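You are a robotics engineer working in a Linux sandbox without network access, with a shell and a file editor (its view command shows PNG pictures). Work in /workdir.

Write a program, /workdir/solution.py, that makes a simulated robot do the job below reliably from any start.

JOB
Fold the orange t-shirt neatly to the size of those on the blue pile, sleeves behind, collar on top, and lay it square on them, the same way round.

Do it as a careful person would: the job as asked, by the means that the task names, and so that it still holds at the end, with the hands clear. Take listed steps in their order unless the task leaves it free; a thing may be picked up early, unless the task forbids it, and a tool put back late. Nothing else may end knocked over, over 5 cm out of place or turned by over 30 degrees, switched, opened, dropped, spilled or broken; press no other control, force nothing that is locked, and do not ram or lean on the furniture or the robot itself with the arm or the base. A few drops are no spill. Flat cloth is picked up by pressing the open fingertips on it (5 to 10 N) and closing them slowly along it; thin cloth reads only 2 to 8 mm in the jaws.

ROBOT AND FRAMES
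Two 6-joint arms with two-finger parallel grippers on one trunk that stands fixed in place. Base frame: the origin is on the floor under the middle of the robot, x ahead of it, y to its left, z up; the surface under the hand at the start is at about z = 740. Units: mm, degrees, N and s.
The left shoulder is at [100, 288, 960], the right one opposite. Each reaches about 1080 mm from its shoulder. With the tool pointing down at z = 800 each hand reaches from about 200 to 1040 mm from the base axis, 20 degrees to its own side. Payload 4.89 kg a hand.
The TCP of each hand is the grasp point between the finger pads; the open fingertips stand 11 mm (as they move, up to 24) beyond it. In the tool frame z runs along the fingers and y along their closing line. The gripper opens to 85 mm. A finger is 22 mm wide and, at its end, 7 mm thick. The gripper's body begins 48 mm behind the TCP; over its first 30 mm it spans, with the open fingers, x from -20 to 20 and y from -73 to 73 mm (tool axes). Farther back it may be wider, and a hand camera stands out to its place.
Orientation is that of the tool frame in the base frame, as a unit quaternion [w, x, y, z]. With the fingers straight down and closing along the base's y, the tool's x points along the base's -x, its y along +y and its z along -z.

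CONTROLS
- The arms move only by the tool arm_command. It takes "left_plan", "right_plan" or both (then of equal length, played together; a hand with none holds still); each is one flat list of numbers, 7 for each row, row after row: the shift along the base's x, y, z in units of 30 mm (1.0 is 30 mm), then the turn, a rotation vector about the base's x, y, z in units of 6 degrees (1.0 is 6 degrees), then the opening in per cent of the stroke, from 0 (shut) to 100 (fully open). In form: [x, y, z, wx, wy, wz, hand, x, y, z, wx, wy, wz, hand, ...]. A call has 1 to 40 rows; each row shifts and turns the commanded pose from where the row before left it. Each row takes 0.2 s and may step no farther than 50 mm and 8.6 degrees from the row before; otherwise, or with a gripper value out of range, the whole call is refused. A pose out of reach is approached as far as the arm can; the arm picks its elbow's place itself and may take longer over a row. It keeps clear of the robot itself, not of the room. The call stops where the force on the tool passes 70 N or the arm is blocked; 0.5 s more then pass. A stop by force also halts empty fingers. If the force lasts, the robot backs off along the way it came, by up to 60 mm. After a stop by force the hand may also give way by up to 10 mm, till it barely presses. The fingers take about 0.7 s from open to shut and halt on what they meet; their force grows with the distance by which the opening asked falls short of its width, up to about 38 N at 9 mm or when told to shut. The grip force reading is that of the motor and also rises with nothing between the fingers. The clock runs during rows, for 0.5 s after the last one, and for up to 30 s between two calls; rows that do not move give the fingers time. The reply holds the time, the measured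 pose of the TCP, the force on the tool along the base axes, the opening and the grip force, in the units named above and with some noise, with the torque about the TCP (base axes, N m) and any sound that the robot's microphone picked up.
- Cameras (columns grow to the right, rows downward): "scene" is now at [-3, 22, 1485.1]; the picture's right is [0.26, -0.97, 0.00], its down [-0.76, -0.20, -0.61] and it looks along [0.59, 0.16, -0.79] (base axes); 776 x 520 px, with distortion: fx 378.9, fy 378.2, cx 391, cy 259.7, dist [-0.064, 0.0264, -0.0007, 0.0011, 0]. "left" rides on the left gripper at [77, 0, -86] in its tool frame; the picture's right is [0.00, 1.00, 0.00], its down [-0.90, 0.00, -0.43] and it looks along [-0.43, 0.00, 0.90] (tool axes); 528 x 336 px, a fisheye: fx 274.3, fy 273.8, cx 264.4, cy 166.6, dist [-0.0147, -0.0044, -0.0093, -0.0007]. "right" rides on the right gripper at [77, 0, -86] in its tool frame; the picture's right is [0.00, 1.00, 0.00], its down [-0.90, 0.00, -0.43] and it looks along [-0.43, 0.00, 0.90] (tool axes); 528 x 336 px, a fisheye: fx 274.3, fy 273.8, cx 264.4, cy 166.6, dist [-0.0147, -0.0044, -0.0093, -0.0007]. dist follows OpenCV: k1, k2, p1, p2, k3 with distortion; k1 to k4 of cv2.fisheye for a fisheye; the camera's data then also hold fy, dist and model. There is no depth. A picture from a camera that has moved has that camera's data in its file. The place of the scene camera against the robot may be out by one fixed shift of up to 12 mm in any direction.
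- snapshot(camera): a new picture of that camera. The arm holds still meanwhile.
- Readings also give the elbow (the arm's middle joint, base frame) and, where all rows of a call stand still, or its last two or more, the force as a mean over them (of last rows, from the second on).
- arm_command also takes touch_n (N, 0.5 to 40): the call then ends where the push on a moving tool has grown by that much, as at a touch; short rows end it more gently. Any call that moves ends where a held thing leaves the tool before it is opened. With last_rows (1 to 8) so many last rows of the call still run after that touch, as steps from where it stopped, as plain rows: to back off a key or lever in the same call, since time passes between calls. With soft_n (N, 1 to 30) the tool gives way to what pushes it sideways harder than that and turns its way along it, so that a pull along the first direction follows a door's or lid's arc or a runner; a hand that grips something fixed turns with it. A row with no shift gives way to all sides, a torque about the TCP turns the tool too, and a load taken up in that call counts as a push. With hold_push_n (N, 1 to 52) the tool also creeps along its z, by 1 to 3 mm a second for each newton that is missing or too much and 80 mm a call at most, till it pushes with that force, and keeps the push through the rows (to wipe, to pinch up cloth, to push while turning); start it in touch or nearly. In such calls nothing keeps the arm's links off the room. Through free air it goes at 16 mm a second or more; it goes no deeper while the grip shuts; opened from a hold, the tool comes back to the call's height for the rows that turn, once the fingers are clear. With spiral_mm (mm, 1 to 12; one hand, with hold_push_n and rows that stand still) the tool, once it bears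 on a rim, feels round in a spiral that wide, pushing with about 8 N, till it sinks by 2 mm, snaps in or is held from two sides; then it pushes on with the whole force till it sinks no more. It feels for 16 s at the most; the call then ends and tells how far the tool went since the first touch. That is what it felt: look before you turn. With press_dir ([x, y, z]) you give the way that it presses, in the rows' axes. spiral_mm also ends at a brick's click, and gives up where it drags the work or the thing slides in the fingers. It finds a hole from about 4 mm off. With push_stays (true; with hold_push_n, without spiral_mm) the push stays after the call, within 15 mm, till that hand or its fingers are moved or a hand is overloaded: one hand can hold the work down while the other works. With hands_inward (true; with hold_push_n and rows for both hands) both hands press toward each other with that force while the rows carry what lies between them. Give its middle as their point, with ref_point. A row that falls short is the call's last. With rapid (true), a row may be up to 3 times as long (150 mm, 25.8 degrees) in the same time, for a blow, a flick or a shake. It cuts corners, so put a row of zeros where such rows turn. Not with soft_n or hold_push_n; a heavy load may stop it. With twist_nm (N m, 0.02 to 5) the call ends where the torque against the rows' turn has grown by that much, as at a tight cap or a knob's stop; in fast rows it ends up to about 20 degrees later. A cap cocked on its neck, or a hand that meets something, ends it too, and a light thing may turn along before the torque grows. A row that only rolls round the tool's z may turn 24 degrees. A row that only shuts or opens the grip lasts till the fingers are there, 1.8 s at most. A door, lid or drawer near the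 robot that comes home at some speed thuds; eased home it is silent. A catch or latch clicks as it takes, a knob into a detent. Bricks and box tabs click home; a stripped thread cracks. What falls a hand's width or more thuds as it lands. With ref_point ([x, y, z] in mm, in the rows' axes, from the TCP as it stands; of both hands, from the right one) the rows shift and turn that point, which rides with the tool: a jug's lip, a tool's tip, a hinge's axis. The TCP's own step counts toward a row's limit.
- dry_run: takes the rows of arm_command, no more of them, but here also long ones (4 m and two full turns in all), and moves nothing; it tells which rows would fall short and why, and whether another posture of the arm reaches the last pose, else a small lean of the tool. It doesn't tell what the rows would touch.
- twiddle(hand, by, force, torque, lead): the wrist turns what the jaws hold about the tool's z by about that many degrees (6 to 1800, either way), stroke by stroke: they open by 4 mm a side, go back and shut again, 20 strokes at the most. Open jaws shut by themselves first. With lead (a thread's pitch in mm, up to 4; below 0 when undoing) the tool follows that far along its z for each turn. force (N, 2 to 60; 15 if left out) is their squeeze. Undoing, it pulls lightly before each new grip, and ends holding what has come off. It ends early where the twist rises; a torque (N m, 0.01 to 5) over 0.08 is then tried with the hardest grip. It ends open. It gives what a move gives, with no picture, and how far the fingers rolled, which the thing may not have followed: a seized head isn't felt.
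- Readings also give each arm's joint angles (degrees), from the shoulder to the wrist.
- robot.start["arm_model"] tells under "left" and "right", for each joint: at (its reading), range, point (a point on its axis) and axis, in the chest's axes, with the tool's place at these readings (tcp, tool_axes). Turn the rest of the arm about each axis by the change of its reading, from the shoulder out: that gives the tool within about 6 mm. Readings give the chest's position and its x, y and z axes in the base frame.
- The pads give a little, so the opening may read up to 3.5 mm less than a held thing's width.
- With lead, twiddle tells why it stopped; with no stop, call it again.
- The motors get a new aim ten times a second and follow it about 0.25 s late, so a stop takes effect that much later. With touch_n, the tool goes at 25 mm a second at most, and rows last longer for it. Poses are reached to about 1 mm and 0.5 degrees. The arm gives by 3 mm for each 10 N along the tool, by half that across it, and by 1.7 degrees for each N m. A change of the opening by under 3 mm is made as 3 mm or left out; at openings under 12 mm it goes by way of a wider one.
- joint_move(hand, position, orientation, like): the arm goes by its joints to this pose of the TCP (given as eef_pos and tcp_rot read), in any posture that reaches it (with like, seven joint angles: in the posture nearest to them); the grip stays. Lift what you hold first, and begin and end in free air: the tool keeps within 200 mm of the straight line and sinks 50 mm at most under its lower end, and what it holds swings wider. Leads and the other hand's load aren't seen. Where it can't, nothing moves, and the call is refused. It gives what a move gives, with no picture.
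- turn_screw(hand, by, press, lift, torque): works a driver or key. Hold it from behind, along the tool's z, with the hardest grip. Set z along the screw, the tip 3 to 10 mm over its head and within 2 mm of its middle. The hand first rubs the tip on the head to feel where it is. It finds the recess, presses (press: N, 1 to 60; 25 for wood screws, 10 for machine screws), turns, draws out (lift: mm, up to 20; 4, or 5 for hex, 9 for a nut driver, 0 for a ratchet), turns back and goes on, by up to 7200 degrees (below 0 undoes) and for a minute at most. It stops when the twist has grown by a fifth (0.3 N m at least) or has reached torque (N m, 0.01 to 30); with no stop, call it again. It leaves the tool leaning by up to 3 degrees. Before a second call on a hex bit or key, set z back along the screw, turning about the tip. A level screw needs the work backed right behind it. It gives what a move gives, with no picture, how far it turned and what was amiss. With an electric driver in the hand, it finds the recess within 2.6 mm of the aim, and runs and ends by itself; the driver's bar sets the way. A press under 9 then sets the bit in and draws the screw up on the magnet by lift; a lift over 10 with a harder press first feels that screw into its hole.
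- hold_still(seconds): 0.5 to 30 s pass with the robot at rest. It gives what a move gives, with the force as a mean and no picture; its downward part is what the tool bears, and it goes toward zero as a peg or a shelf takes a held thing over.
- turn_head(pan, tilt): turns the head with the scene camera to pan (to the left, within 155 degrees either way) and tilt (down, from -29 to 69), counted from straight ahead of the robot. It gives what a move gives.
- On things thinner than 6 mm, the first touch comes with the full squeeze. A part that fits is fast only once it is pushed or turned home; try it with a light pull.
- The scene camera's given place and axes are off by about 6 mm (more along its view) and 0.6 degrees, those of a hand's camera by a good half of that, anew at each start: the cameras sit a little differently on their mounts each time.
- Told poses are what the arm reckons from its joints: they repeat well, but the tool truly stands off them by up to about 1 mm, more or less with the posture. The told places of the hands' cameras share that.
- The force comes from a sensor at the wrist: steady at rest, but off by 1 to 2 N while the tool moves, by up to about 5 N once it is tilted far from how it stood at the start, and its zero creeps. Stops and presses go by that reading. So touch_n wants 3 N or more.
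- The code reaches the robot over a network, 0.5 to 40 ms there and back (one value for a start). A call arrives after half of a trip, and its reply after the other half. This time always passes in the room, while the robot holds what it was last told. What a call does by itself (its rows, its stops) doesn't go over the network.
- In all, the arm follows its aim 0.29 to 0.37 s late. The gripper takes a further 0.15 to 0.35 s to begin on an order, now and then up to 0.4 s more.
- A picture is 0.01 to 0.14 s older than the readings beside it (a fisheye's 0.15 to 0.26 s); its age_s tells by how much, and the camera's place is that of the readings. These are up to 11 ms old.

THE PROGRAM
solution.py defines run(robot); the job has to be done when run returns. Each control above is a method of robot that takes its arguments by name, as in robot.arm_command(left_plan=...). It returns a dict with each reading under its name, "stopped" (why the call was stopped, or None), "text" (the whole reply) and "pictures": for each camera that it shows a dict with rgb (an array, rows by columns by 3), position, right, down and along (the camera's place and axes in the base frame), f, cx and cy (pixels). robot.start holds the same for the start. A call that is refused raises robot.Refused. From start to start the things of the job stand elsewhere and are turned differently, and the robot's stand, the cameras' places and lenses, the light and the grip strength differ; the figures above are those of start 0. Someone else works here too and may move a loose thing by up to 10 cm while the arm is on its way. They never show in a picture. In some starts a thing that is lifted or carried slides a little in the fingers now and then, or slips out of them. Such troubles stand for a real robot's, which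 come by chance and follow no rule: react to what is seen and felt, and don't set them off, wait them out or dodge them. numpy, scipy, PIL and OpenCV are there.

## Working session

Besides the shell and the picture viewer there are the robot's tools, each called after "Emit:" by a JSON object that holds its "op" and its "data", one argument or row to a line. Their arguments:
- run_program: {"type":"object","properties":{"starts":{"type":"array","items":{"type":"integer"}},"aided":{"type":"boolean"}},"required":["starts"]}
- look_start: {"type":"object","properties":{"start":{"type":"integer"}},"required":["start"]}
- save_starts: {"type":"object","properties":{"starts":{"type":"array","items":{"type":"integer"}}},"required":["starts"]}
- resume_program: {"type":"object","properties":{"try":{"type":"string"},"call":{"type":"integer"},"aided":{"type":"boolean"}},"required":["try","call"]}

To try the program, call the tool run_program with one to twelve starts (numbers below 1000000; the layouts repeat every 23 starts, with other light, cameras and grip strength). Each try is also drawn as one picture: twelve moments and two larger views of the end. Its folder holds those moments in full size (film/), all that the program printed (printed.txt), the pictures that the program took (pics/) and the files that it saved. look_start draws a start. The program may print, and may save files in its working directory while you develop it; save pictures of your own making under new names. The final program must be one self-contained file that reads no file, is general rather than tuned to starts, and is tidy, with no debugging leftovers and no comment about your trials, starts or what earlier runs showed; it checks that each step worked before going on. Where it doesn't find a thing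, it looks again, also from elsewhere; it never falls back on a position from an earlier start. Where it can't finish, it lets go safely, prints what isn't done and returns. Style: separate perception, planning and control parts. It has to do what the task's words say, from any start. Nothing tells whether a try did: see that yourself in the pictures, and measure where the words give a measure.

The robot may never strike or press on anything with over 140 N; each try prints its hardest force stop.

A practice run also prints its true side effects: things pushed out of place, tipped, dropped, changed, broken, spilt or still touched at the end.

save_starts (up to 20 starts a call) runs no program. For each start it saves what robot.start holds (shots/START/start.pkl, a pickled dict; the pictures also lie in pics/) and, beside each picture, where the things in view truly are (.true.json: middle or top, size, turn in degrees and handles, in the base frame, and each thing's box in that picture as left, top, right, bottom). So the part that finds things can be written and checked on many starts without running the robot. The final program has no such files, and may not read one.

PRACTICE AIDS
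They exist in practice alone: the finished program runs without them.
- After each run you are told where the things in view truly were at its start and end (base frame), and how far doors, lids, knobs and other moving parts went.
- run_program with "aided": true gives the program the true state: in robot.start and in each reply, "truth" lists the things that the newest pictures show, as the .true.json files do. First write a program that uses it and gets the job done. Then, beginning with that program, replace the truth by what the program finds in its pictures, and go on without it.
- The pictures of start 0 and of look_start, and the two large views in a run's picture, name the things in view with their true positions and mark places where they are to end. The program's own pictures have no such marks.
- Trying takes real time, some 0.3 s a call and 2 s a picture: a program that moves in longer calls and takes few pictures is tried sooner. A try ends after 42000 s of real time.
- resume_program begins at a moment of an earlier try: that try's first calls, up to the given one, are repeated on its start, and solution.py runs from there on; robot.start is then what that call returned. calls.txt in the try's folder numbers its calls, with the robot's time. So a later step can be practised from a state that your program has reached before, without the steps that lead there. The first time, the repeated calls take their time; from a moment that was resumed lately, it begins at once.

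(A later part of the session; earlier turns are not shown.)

View /workdir/view/a.png

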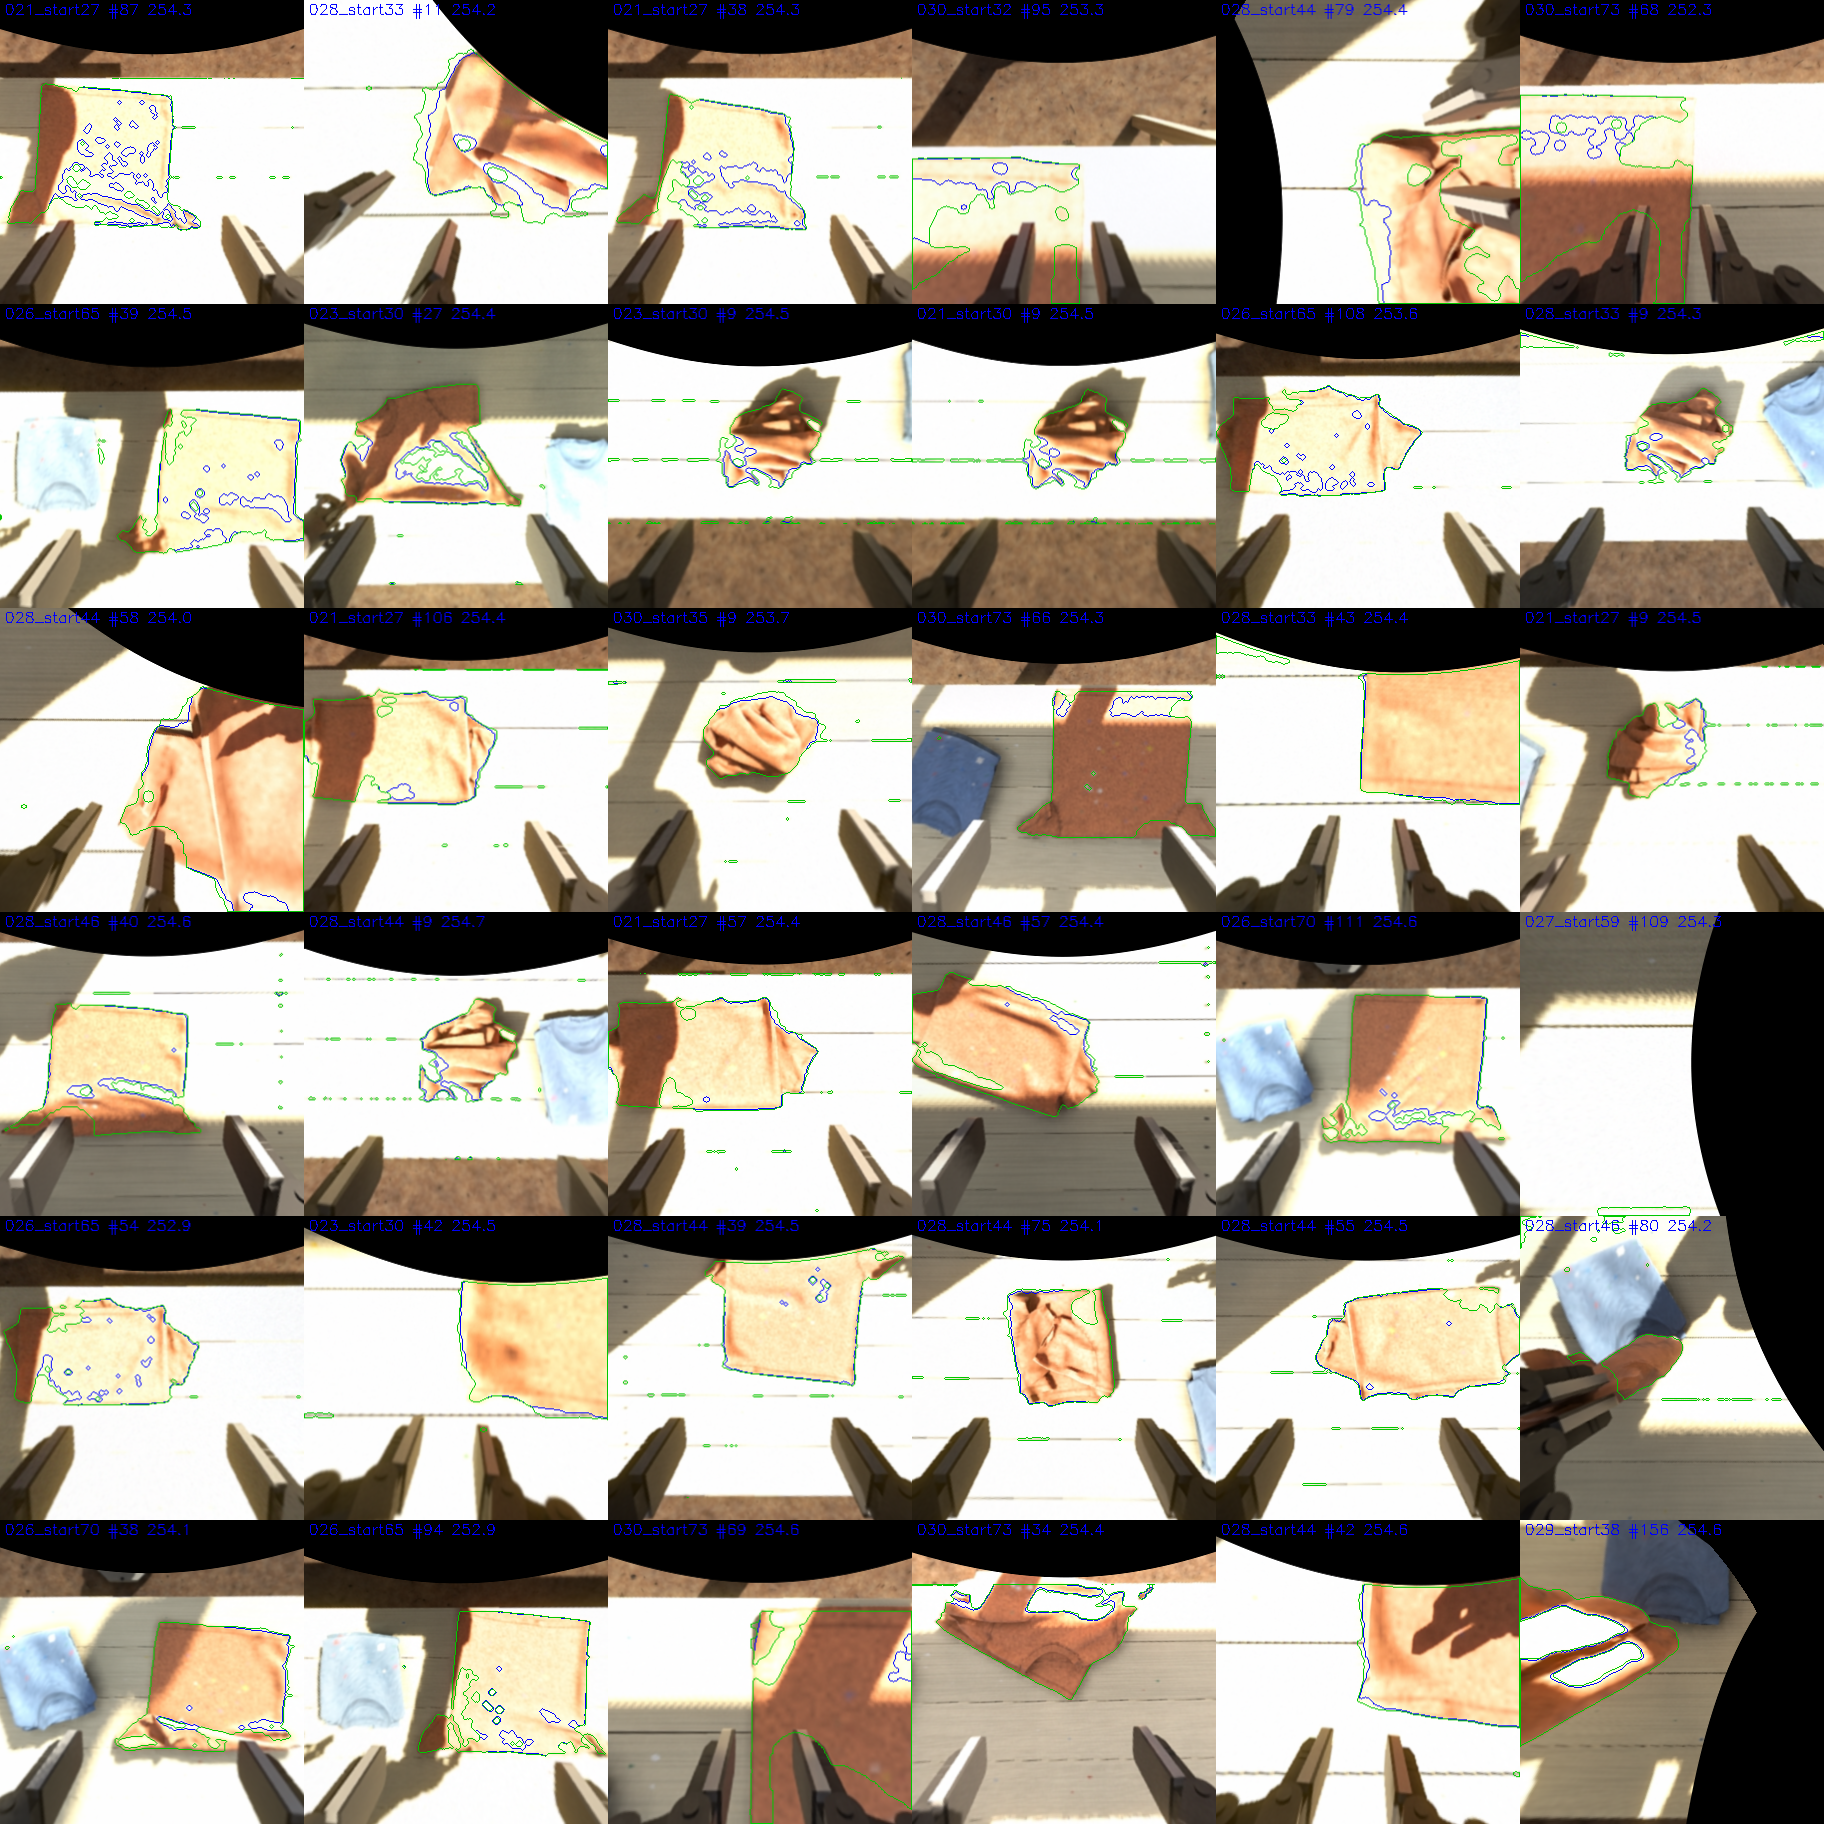

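```bash
cd /workdir; ls; cat mkf.sh; wc -l f/*; cat f/a_head.py f/b_see.py
```

```text
__pycache__
f
mk.sh
mkf.sh
old
pics
runs
shots
solution.py
src
start0
tools
view
x
#!/bin/bash
# mkf.sh [extra files]: builds solution.py from f/ (plus development extras)
cd /workdir; cat f/[a-y]_*.py "$@" > solution.py; python3 -m py_compile solution.py && wc -l solution.py
  109 f/a_head.py
  232 f/b_see.py
  138 f/c_find.py
  360 f/d_plan.py
  179 f/e_act.py
  295 f/g_job.py
   73 f/z_debug.py
 1386 total
"""Folds the crumpled orange t-shirt and lays it on the blue pile.

The shirt is spread by passing it from corner to corner until both hands hold its hem. It is laid face
down and folded in half, its sides are folded in, and it is turned over onto the pile.
Lengths are in mm and angles in degrees; heights count from the table's top.
"""
from functools import partial
from itertools import product

import cv2
import numpy as np
from scipy.spatial.transform import Rotation

HANDS = ("left", "right")
SIDE = {"left": 1, "right": -1}
OTHER = {"left": "right", "right": "left"}
ATTEMPTS = 10
TABLE_Z = 740.0
AHEAD = (620, 1000, -500, 500)  # where the table's colour is sampled before its edges are known
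TIP = 23.0  # from the TCP to the ends of the nearly shut fingers

# The t-shirt laid flat, in a frame between its neck points that points toward the hem.
LENGTH = 470.0
NECK, SLEEVE_TIP, SLEEVE_END, ARMPIT, HEM = np.array([(0, 58), (114, 260), (197, 216), (195, 172), (LENGTH, 173)], float)
# The folded ones, in a frame at their middle that points away from the collar.
PILE_SIZE, PILE_TOP, PILE_HEIGHT = np.array([244.0, 215.0]), np.array([228.0, 200.0]), 41.0
FOLD = 238.0  # where the shirt is folded across
CREASE = 86.0  # where its sides are folded in
DRAG = 170.0  # how far it is drawn over the table as it lands, which opens its sleeves


class Setback(Exception):
    """A step did not turn out as it should."""


# ---------------------------------------------------------------- Geometry

def unit(v):
    v = np.asarray(v, float)
    return v / max(np.linalg.norm(v), 1e-9)


def heading(degrees):
    return np.array([np.cos(np.radians(degrees)), np.sin(np.radians(degrees))])


def angle(v):
    return float(np.degrees(np.arctan2(v[1], v[0])))


def wrap(degrees, period=360):
    return (degrees + period / 2) % period - period / 2


def leftward(v):
    return np.array([-v[1], v[0]])


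def mirror(points, side=-1):
    return np.asarray(points, float) * (1, side)


def distance(a, b):
    return float(np.linalg.norm(np.asarray(a)[:2] - np.asarray(b)[:2]))


def above(xy, height):
    return np.array([xy[0], xy[1], TABLE_Z + height], float)


def around(xy, radius):
    return xy[0] - radius, xy[0] + radius, xy[1] - radius, xy[1] + radius


def plane(bounds, cell, height):
    """A level grid of points."""
    x, y = np.meshgrid(np.arange(bounds[0], bounds[1], float(cell)), np.arange(bounds[2], bounds[3], float(cell)), indexing="ij")
    return np.stack([x, y, np.full_like(x, TABLE_Z + height)], -1)


def inside(bounds, xy, margin=0.0):
    x, y = xy[..., 0], xy[..., 1]
    return (x > bounds[0] + margin) & (x < bounds[1] - margin) & (y > bounds[2] + margin) & (y < bounds[3] - margin)


class Frame:
    """A place and a direction in the table's plane; local points are (along, to the left)."""

    def __init__(self, origin, turn):
        self.origin, self.turn = np.array(origin[:2], float), float(turn)
        self.axes = np.array([heading(turn), heading(turn + 90)])

    def place(self, local):
        return self.origin + np.asarray(local, float) @ self.axes

    def direction(self, local):
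        return np.asarray(local, float) @ self.axes

    def local(self, point):
        return (np.asarray(point, float)[..., :2] - self.origin) @ self.axes.T

    def moved(self, along=0.0, left=0.0, turn=0.0):
        return Frame(self.place((along, left)), self.turn + turn)

    def side(self, hand):
        """+1 if that hand works on this frame's left, else -1."""
        return SIDE[hand] if self.axes[0][0] > 0 else -SIDE[hand]


# ---------------------------------------------------------------- Perception

def project(camera, points):
    """Pixels of points in the base frame, and their distances from the lens."""
    d = np.asarray(points, float) - camera["position"]
    x, y, z = d @ camera["right"], d @ camera["down"], d @ camera["along"]
    k = camera["dist"]
    if camera["model"] == "fisheye":
        r = np.maximum(np.hypot(x, y), 1e-9)
        t = np.arctan2(r, z)
        bent = t * np.polyval([k[3], k[2], k[1], k[0], 1], t * t)
        u, v, seen = x * bent / r, y * bent / r, t < 1.02
    else:
        a, b = x / np.maximum(z, 1e-6), y / np.maximum(z, 1e-6)
        r2 = np.minimum(a * a + b * b, 9)
        gain = np.polyval([k[4], k[1], k[0], 1], r2)
        u = a * gain + 2 * k[2] * a * b + k[3] * (r2 + 2 * a * a)
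        v = b * gain + k[2] * (r2 + 2 * b * b) + 2 * k[3] * a * b
        seen = r2 < 3
    pixels = np.stack([u * camera["f"] + camera["cx"], v * camera["fy"] + camera["cy"]], -1)
    pixels[~seen] = -1000
    return pixels.astype(np.float32), np.linalg.norm(d, axis=-1)


def hidden(camera, points):
    """Which points lie behind a part of the robot (camera["bodies"]: rods with radii)."""
    rays = points - camera["position"]
    rays /= np.linalg.norm(rays, axis=-1, keepdims=True)
    covered = np.zeros(points.shape[:-1], bool)
    for a, b, radius in camera["bodies"]:
        steps = int(np.linalg.norm(b - a) / (0.6 * radius)) + 2
        for ball in np.linspace(a, b, steps) - camera["position"]:
            if ball @ ball > (1.1 * radius) ** 2:
                covered |= rays @ ball > np.sqrt(ball @ ball - radius ** 2)
    return covered


def glare_level(red):
    """The level at which the red saturates, which slopes across the picture; None if it nowhere does."""
    flat = (red > 205) & (cv2.morphologyEx(red, cv2.MORPH_GRADIENT, disc(2)) < 6)
    if flat.sum() < 1500:
        return None
    terms = np.dstack([np.ones_like(red), *(index - index[flat].mean() for index in np.indices(red.shape))])
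    level = np.percentile(red[flat], 90)
    for slack in (20, 6, 3, 3):
        chosen = flat & (red > level - slack)
        known = terms[chosen]
        level = terms @ np.linalg.solve(known.T @ known + np.diag([0, 2e5, 2e5]), known.T @ red[chosen])
    return np.clip(level, 200, 255).astype(np.float32)


def balanced(rgb):
    """The picture scaled so that its glare is white."""
    smooth = cv2.GaussianBlur(rgb.astype(np.float32), (0, 0), 0.7)
    level = glare_level(smooth[..., 0])
    if level is not None:
        smooth *= (level.max() / level)[..., None]
    pixels = smooth.reshape(-1, 3)[::5]
    glare = pixels[pixels.sum(1) >= np.percentile(pixels.sum(1), 98)].mean(0)
    return smooth * (255 / (glare if glare.min() > 205 else np.float32(max(glare.max(), 235))))


def table_tone(camera, picture, table):
    """The table's redness (r - g) / r in the shade and its blue level in the sun."""
    corners = project(camera, plane(np.add(table, (20, -20, 20, -20)), 10, 0))[0].reshape(-1, 2).astype(np.int32)
    corners, mask = corners[corners[:, 0] > -1000], np.zeros(picture.shape[:2], np.uint8)
    if len(corners):
        cv2.fillConvexPoly(mask, cv2.convexHull(corners), 1)
    r, g, b = picture[mask > 0][::5].T
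    shaded, sunlit = (r > 50) & (r < 215) & (g < 1.03 * r) & (g > 0.79 * r) & (b < 0.95 * g), (r > 235) & (g > r - 20)
    return (np.percentile(1 - g[shaded] / r[shaded], 35) if shaded.sum() > 300 else 0.08,
            np.percentile(b[sunlit], 55) if sunlit.sum() > 300 else 230)


def disc(radius):
    return cv2.getStructuringElement(cv2.MORPH_ELLIPSE, (2 * int(radius) + 1,) * 2)


def shadow_rim(shadow, pale, light, cell):
    """A shadow with its soft rim: the cells near it, and the pale ones in which the light rises steadily from there."""
    light = cv2.GaussianBlur(light, (0, 0), 3 / cell)
    shadow = cv2.morphologyEx(shadow.astype(np.uint8), cv2.MORPH_OPEN, disc(5 / cell))
    reached = shadow > 0
    for _ in range(5):
        reached |= pale & (light > cv2.erode(np.where(reached, light, 999), disc(18 / cell)) + 2)
    return reached | (cv2.dilate(shadow, disc(18 / cell)) > 0)


def orange(r, g, b, tone, cell, wary=True):
    """Per cell: +1 for orange cloth, -1 for anything else, and how far that can be trusted."""
    redness = max(tone[0], 0.04)
    needed = np.minimum(3 + r * (redness + 0.12), 20 + 170 * redness)
    vote = np.clip((r - g - needed) / (0.35 * needed + 2), -1, 1)
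    trust = np.interp(g, [225, 245], [1, 0.02]) * np.interp(r, [12, 30], [0.05, 1])
    # Cloth in full sun fades to the same cream as the table does at the rim of a shadow.
    faded = np.clip(np.maximum(r - g - 22, np.interp(tone[1], [140, 240, 253], [100, 200, 222]) - b) / 11, -1, 1)
    if wary:
        doubtful = shadow_rim((r > 20) & (r < 235) & (vote < -0.3), (r - g < 28) & (b > 0.765 * g), b, cell)
        faded = np.where(doubtful, np.minimum(faded, np.maximum(r - g - 42, 0) / 11), faded)
    sunlit = (r > 243) & (faded > vote)
    vote = np.maximum(np.where(sunlit, faded, vote), np.interp(g, [235, 250], [-1, -0.7]))
    return vote, np.where(sunlit & (faded > 0), np.maximum(trust, 0.2), trust)


def blue(r, g, b, tone, cell):
    return np.clip((b - 1.05 * r - 2) / (0.03 * b + 2), -1, 1), np.interp(r, [235, 250], [1, 0.05])


def bare(r, g, b, tone, cell):
    """+1 for the table's own top, -1 for the browner ground and for anything blue."""
    pale = np.clip((r * (tone[0] + 0.07) - (r - g)) / (0.03 * r + 1), -1, 1)
    return np.minimum(pale, -blue(r, g, b, tone, cell)[0]), np.interp(r, [15, 40], [0.05, 1])


class TopView:
    """What pictures show of a level plane, as a map from +1 (yes) over 0 (not seen) to -1 (no)."""

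    def __init__(self, pictures, bounds, table=None, judge=orange, height=2.0, cell=2.0):
        self.corner, self.cell = np.array([bounds[0], bounds[2]], float), cell
        points = plane(bounds, cell, height)
        self.xy = points[..., :2]
        self.layers = [self._layer(camera, points, judge, table or AHEAD) for camera in pictures]
        total = sum(weight for _, _, weight in self.layers)
        votes = sum(vote * weight for _, vote, weight in self.layers) / (total + 0.002)
        filled = cv2.morphologyEx(votes.astype(np.float32), cv2.MORPH_CLOSE, disc(4.5 / cell))
        self.map = cv2.morphologyEx(filled, cv2.MORPH_OPEN, disc(3 / cell))
        if table is not None:
            self.map[~inside(table, self.xy, 8)] = -0.3

    def _layer(self, camera, points, judge, table):
        pixels, reach = project(camera, points)
        picture = balanced(camera["rgb"])
        colours = cv2.remap(picture, pixels, None, cv2.INTER_LINEAR)
        framed = inside((0, picture.shape[1] - 1, 0, picture.shape[0] - 1), pixels, 2)
        covered = cv2.resize(hidden(camera, points[::3, ::3]).astype(np.float32), framed.shape[::-1]) > 0.01
        vote, trust = judge(*np.moveaxis(colours, -1, 0), table_tone(camera, picture, table), self.cell)
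        return colours, vote, trust * (framed & ~covered) * (550 / reach) ** 6

    def at(self, points, image=None):
        cells = ((np.asarray(points) - self.corner) / self.cell).astype(np.float32)
        flat = cells.reshape(-1, 2)[:, ::-1]
        flat = np.resize(flat, (len(flat) // 1000 + 1, 1000, 2))
        values = cv2.remap(self.map if image is None else image, flat, None, cv2.INTER_LINEAR)
        return values.ravel()[:cells.size // 2].reshape(cells.shape[:-1])

    def blob(self, near=None):
        """The points of the largest patch, or of a large one nearest to a place."""
        mask = cv2.morphologyEx((self.map > 0.1).astype(np.uint8), cv2.MORPH_OPEN, disc(4.5 / self.cell))
        joined = cv2.morphologyEx(mask, cv2.MORPH_CLOSE, disc(11 / self.cell))
        count, labels, stats, _ = cv2.connectedComponentsWithStats(joined)
        if count < 2:
            return np.zeros((0, 2))
        areas = stats[1:, cv2.CC_STAT_AREA]
        patches = [self.xy[labels == i + 1] for i in np.argsort(-areas) if areas[i] > 0.2 * areas.max()]
        if near is None:
            return patches[0]
        return min(patches, key=lambda patch: np.linalg.norm(patch - near, axis=1).min())

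    def edges(self, points, normals, span, blur=9):
        """How far along each normal the map steps from yes to no, and how clearly (0 to 1)."""
        offsets = np.arange(-span - blur, span + blur + 1.0)
        profile = self.at(points[:, None] + normals[:, None] * offsets[:, None])
        kernel = np.array([[1] * blur + [0] + [-1] * blur], np.float32) / (2 * blur)
        step, offsets = cv2.filter2D(profile, -1, kernel)[:, blur:-blur], offsets[blur:-blur]
        best = np.argmax(step - 0.1 * np.abs(offsets) / span, axis=1)
        return offsets[best], step[np.arange(len(best)), best]


def outline(*lines, spacing=8.0):
    """Points and outward normals along lines that have the cloth on their left."""
    points, normals = [], []
    for line in lines:
        for a, b in zip(np.array(line[:-1], float), np.array(line[1:], float)):
            count = max(1, round(distance(a, b) / spacing))
            points += [a + (b - a) * (i + 0.5) / count for i in range(count)]
            normals += [-leftward(unit(b - a))] * count
    return np.array(points), np.array(normals)


def symmetric(*line):
    """The outline of a line on a frame's left and of its mirror image."""
    return outline(line, mirror(line[::-1]))


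def box(length, width):
    return symmetric((length / 2, 0), (length / 2, width / 2), (-length / 2, width / 2), (-length / 2, 0))


def fit_outline(view, shape, guess, shift=60.0, turn=15.0):
    """The frame near a guess in which an outline matches the view, and how well (1 at best)."""
    points, normals = shape
    middle = points.mean(0)
    steps = np.arange(-shift, shift + 1, 7.0)
    shifts = np.stack(np.meshgrid(steps, steps), -1).reshape(-1, 1, 2)
    best = -np.inf
    for extra in np.arange(-turn, turn + 0.1, 2.5):
        frame = Frame(guess.place(middle), guess.turn + extra).moved(*-middle)
        p, n = frame.place(points[::2]), frame.direction(normals[::2])
        score = (view.at(p - 8 * n + shifts) - view.at(p + 8 * n + shifts)).mean(1)
        score -= 0.1 * np.linalg.norm(shifts[:, 0], axis=1) / 100
        if score.max() > best:
            best, found = score.max(), Frame(frame.origin + shifts[score.argmax(), 0], frame.turn)
    levers = points - middle
    slopes = np.column_stack([normals, (levers[:, 0] * normals[:, 1] - levers[:, 1] * normals[:, 0]) / 100])
    for span in (14, 12, 10, 10):
        offsets, clear = view.edges(found.place(points), found.direction(normals), span)
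        weighted = slopes.T * np.clip(clear - 0.4, 0, 1) / (1 + (offsets / (0.4 * span)) ** 2)
        along, left, twist = np.linalg.solve(weighted @ slopes + 0.3 * np.eye(3), weighted @ offsets)
        found = found.moved(*(middle + (along, left)), np.degrees(twist / 100)).moved(*-middle)
    return found, float(np.clip(clear, 0, 1).mean())


def best_run(values):
    """Start and end of the stretch with the largest sum."""
    sums = np.concatenate([[0], np.cumsum(values)])
    end = np.argmax(sums - np.minimum.accumulate(sums))
    return np.argmin(sums[:end + 1]), end


def find_table(pictures):
    """The table's top as (near, far, right, left), or None."""
    view = TopView(pictures, (180, 1550, -1000, 1000), judge=bare, height=0, cell=5)
    votes = np.clip(8 * view.map, -1, 1) - 0.05
    right, left = votes.shape[1] // 4, 3 * votes.shape[1] // 4
    for _ in range(3):
        near, far = best_run(votes[:, right:left].sum(1))
        right, left = best_run(votes[near:far].sum(0))
    if min(far - near, left - right) * view.cell < 500:
        return None
    return tuple(view.corner[[0, 0, 1, 1]] + view.cell * (np.array([near, far, right, left]) - 0.5))
```

```bash
cd /workdir; cat f/c_find.py
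```

```text
def seam_depth(view, frame, seam):
    """How much darker than both its sides a curved seam is, at the best place near where it is expected."""
    points, normals = frame.place(seam[0]), frame.direction(seam[1])
    shifts = frame.direction(np.stack(np.meshgrid(np.arange(-14, 15, 2.0), np.arange(-12, 13, 2.0)), -1).reshape(-1, 1, 2))
    depths = []
    for colours, _, _ in view.layers:
        shade = cv2.GaussianBlur(np.log(colours.sum(-1) + 20), (0, 0), 1.5 / view.cell)
        inner, on, outer = (view.at(points + shifts + offset * normals, shade) for offset in (-7, 0, 7))
        depths.append(np.percentile(np.minimum(inner, outer) - on, 40, axis=1).max())
    return float(max(depths))


def shows_front(view, shirt):
    """Whether the deep scoop of the collar's front lies on top."""
    return seam_depth(view, shirt, symmetric((24, 62), (45, 55), (63, 42), (75, 22), (80, 0))) > 0.008


def find_pile(pictures, table):
    """Roughly where the blue pile is, or None."""
    points = TopView(pictures, table, table, blue, PILE_HEIGHT, 4).blob()
    return points.mean(0) if len(points) * 4 ** 2 > 0.3 * PILE_TOP.prod() else None


def measure_pile(picture, near, turn=None):
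    """The pile's frame, or None if it is not seen clearly. Its collar tells the direction unless that is known."""
    view = TopView([picture], around(near, 270), None, blue, PILE_HEIGHT - 3, 1.5)
    points = view.blob(near)
    if len(points) < 500:
        return None
    middle, _, square = cv2.minAreaRect(points.astype(np.float32))
    turns = (square, square + 90) if turn is None else (turn + wrap(square - turn, 90),)
    pile, match = max((fit_outline(view, box(*PILE_TOP), Frame(middle, t), 21, 7.5) for t in turns),
                      key=lambda fit: fit[1])
    if turn is None:
        collar = symmetric((-105, 62), (-85, 56), (-72, 48), (-64, 40), (-50, 30), (-44, 15), (-43, 0))
        lead = seam_depth(view, pile, collar) - seam_depth(view, pile.moved(turn=180), collar)
        if abs(lead) < 0.012:
            return None
        pile = pile.moved(turn=180 * (lead < 0))
    return pile if match > 0.5 else None


def track_pile(pictures, pile):
    """The pile's frame, changed only if the pictures show clearly that it has been moved."""
    view = TopView(pictures, around(pile.origin, 300), None, blue, PILE_HEIGHT - 3, 2.5)
    (moved, new), (_, old) = (fit_outline(view, box(*PILE_TOP), pile, *slack) for slack in ((112, 20), (7, 2.5)))
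    return moved if new > max(old + 0.15, 0.45) else pile


def find_shirt(pictures, table):
    """Points all over the orange shirt, or None."""
    points = TopView(pictures, table, table, orange, 6, 3).blob()
    return points if 12000 < len(points) * 3 ** 2 < 260000 else None


def find_sleeves(view, laid, ends):
    """Each hand's sleeve tip and the way it points, in a shirt that two hands have laid down by two corners.

    laid points the way the hands went and ends are their last places. They held both sleeves, or a sleeve
    and the opposite corner of the hem. Returns None if the shirt looks like neither.
    """
    held = {hand: (ends[hand], laid.side(hand) * laid.axes[1]) for hand in HANDS}
    options = [(find_skirt(view, laid)[1], held)]
    for hand in HANDS:
        side = -laid.side(hand)
        sleeve, hem = mirror(SLEEVE_TIP, -side), mirror(HEM, side)
        turned = Frame((0, 0), angle(ends[OTHER[hand]] - ends[hand]) - angle(hem - sleeve))
        guess = Frame((ends["left"] + ends["right"]) / 2 - turned.place((sleeve + hem) / 2), turned.turn)
        line = [ARMPIT + (90, 0), ARMPIT, SLEEVE_END, SLEEVE_TIP, NECK, (12, 0), mirror(NECK)]
        shirt, match = fit_outline(view, outline(mirror(line, side)[::side]), guess, 60, 20)
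        loose = shirt.place(mirror(SLEEVE_TIP, side)), shirt.direction(mirror(heading(100), side))
        options.append((match, {**held, OTHER[hand]: loose}))
    match, sleeves = max(options, key=lambda option: option[0])
    return sleeves if match > 0.55 else None


def find_trailing_corner(view, laid):
    """The corner that hung lowest when the shirt was laid down, and so was in neither hand; None if it is not seen."""
    points = view.blob(laid.origin)
    return points[laid.local(points)[:, 0].argmin()] if len(points) else None


def find_skirt(view, laid):
    """The shirt's frame, from its lower half, after it was laid down by both sleeves; and how well that fits."""
    return fit_outline(view, symmetric((LENGTH, 0), HEM, HEM - (170, 0)), laid.moved(SLEEVE_TIP[0], turn=180), 70, 15)


def find_collar(view, guess):
    """The shirt's frame, from its collar and shoulders, while the hem is still held up; and how well that fits."""
    return fit_outline(view, symmetric(0.6 * NECK + 0.4 * SLEEVE_TIP, NECK, (10, 25), (12, 0)), guess, 42, 5)


def find_halved(view, guess):
    """The shirt's frame, from the corners of the body folded in half; and how well that fits."""
    side = HEM[1] + 6
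    fold, hem = symmetric((FOLD + 8, 0), (FOLD + 8, side), (FOLD - 26, side)), symmetric((54, side), (28, side))
    return fit_outline(view, (np.vstack([fold[0], hem[0]]), np.vstack([fold[1], hem[1]])), guess, 21, 7.5)


def find_cuff(view, shirt, side):
    """A point on the outer edge of a sleeve, and that edge's normal; None if no sleeve stands out from the body."""
    along = np.arange(20, 231, 5.0)
    line = np.column_stack([along, np.full_like(along, 218 * side)])
    offsets, clear = view.edges(shirt.place(line), np.tile(side * shirt.axes[1], (len(along), 1)), 60, 14)
    out = 218 + offsets
    corners = np.where(clear > 0.4, np.clip(out, 165, 200), HEM[1])
    beyond = (out - np.interp(along, (30, 220), (np.median(corners[:5]), np.median(corners[-5:])))) * (clear > 0.4)
    along, out = along[beyond > 10], out[beyond > 10]
    if len(along) < 10 or np.sum(beyond > 20) < 5:
        return None
    middle = np.clip(155, along[3], along[-5])
    near = np.argsort(np.abs(along - middle))[:7]
    slope, there = np.polyfit(along[near] - middle, out[near], 1)
    return shirt.place((middle, side * there)), shirt.direction(unit((-np.clip(slope, -0.6, 0.4), side)))


def measure_folded(picture, frame, table, height):
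    """The folded shirt's middle, its size and how far anything sticks out of it; None if it is not seen.

    A sunlit edge may or may not be cloth, and beyond the table the ground looks like the shirt.
    Within that doubt, the edges are taken to be those of a shirt of the pile's size at the given frame.
    """
    def edges(points):
        low, high = np.percentile(frame.local(points), (1.5, 98.5), axis=0)
        return np.array([-low, high]) + 0.0155 * (high - low)

    views = [TopView([picture], around(frame.origin, 350), table, partial(orange, wary=wary), height) for wary in (True, False)]
    sure, likely = (view.blob(frame.origin) for view in views)
    if min(len(sure), len(likely)) < 1000:
        return None
    cells = views[0].xy
    due = edges(cells[on_pile(frame, cells) & inside(table, cells, 8)])
    found = np.clip(due, edges(sure), edges(likely))
    low, high = found - due
    stray = (np.array([-frame.local(sure), frame.local(sure)]).max(1) - found).max()
    return frame.moved(*(high - low) / 2), PILE_SIZE + low + high, stray
```

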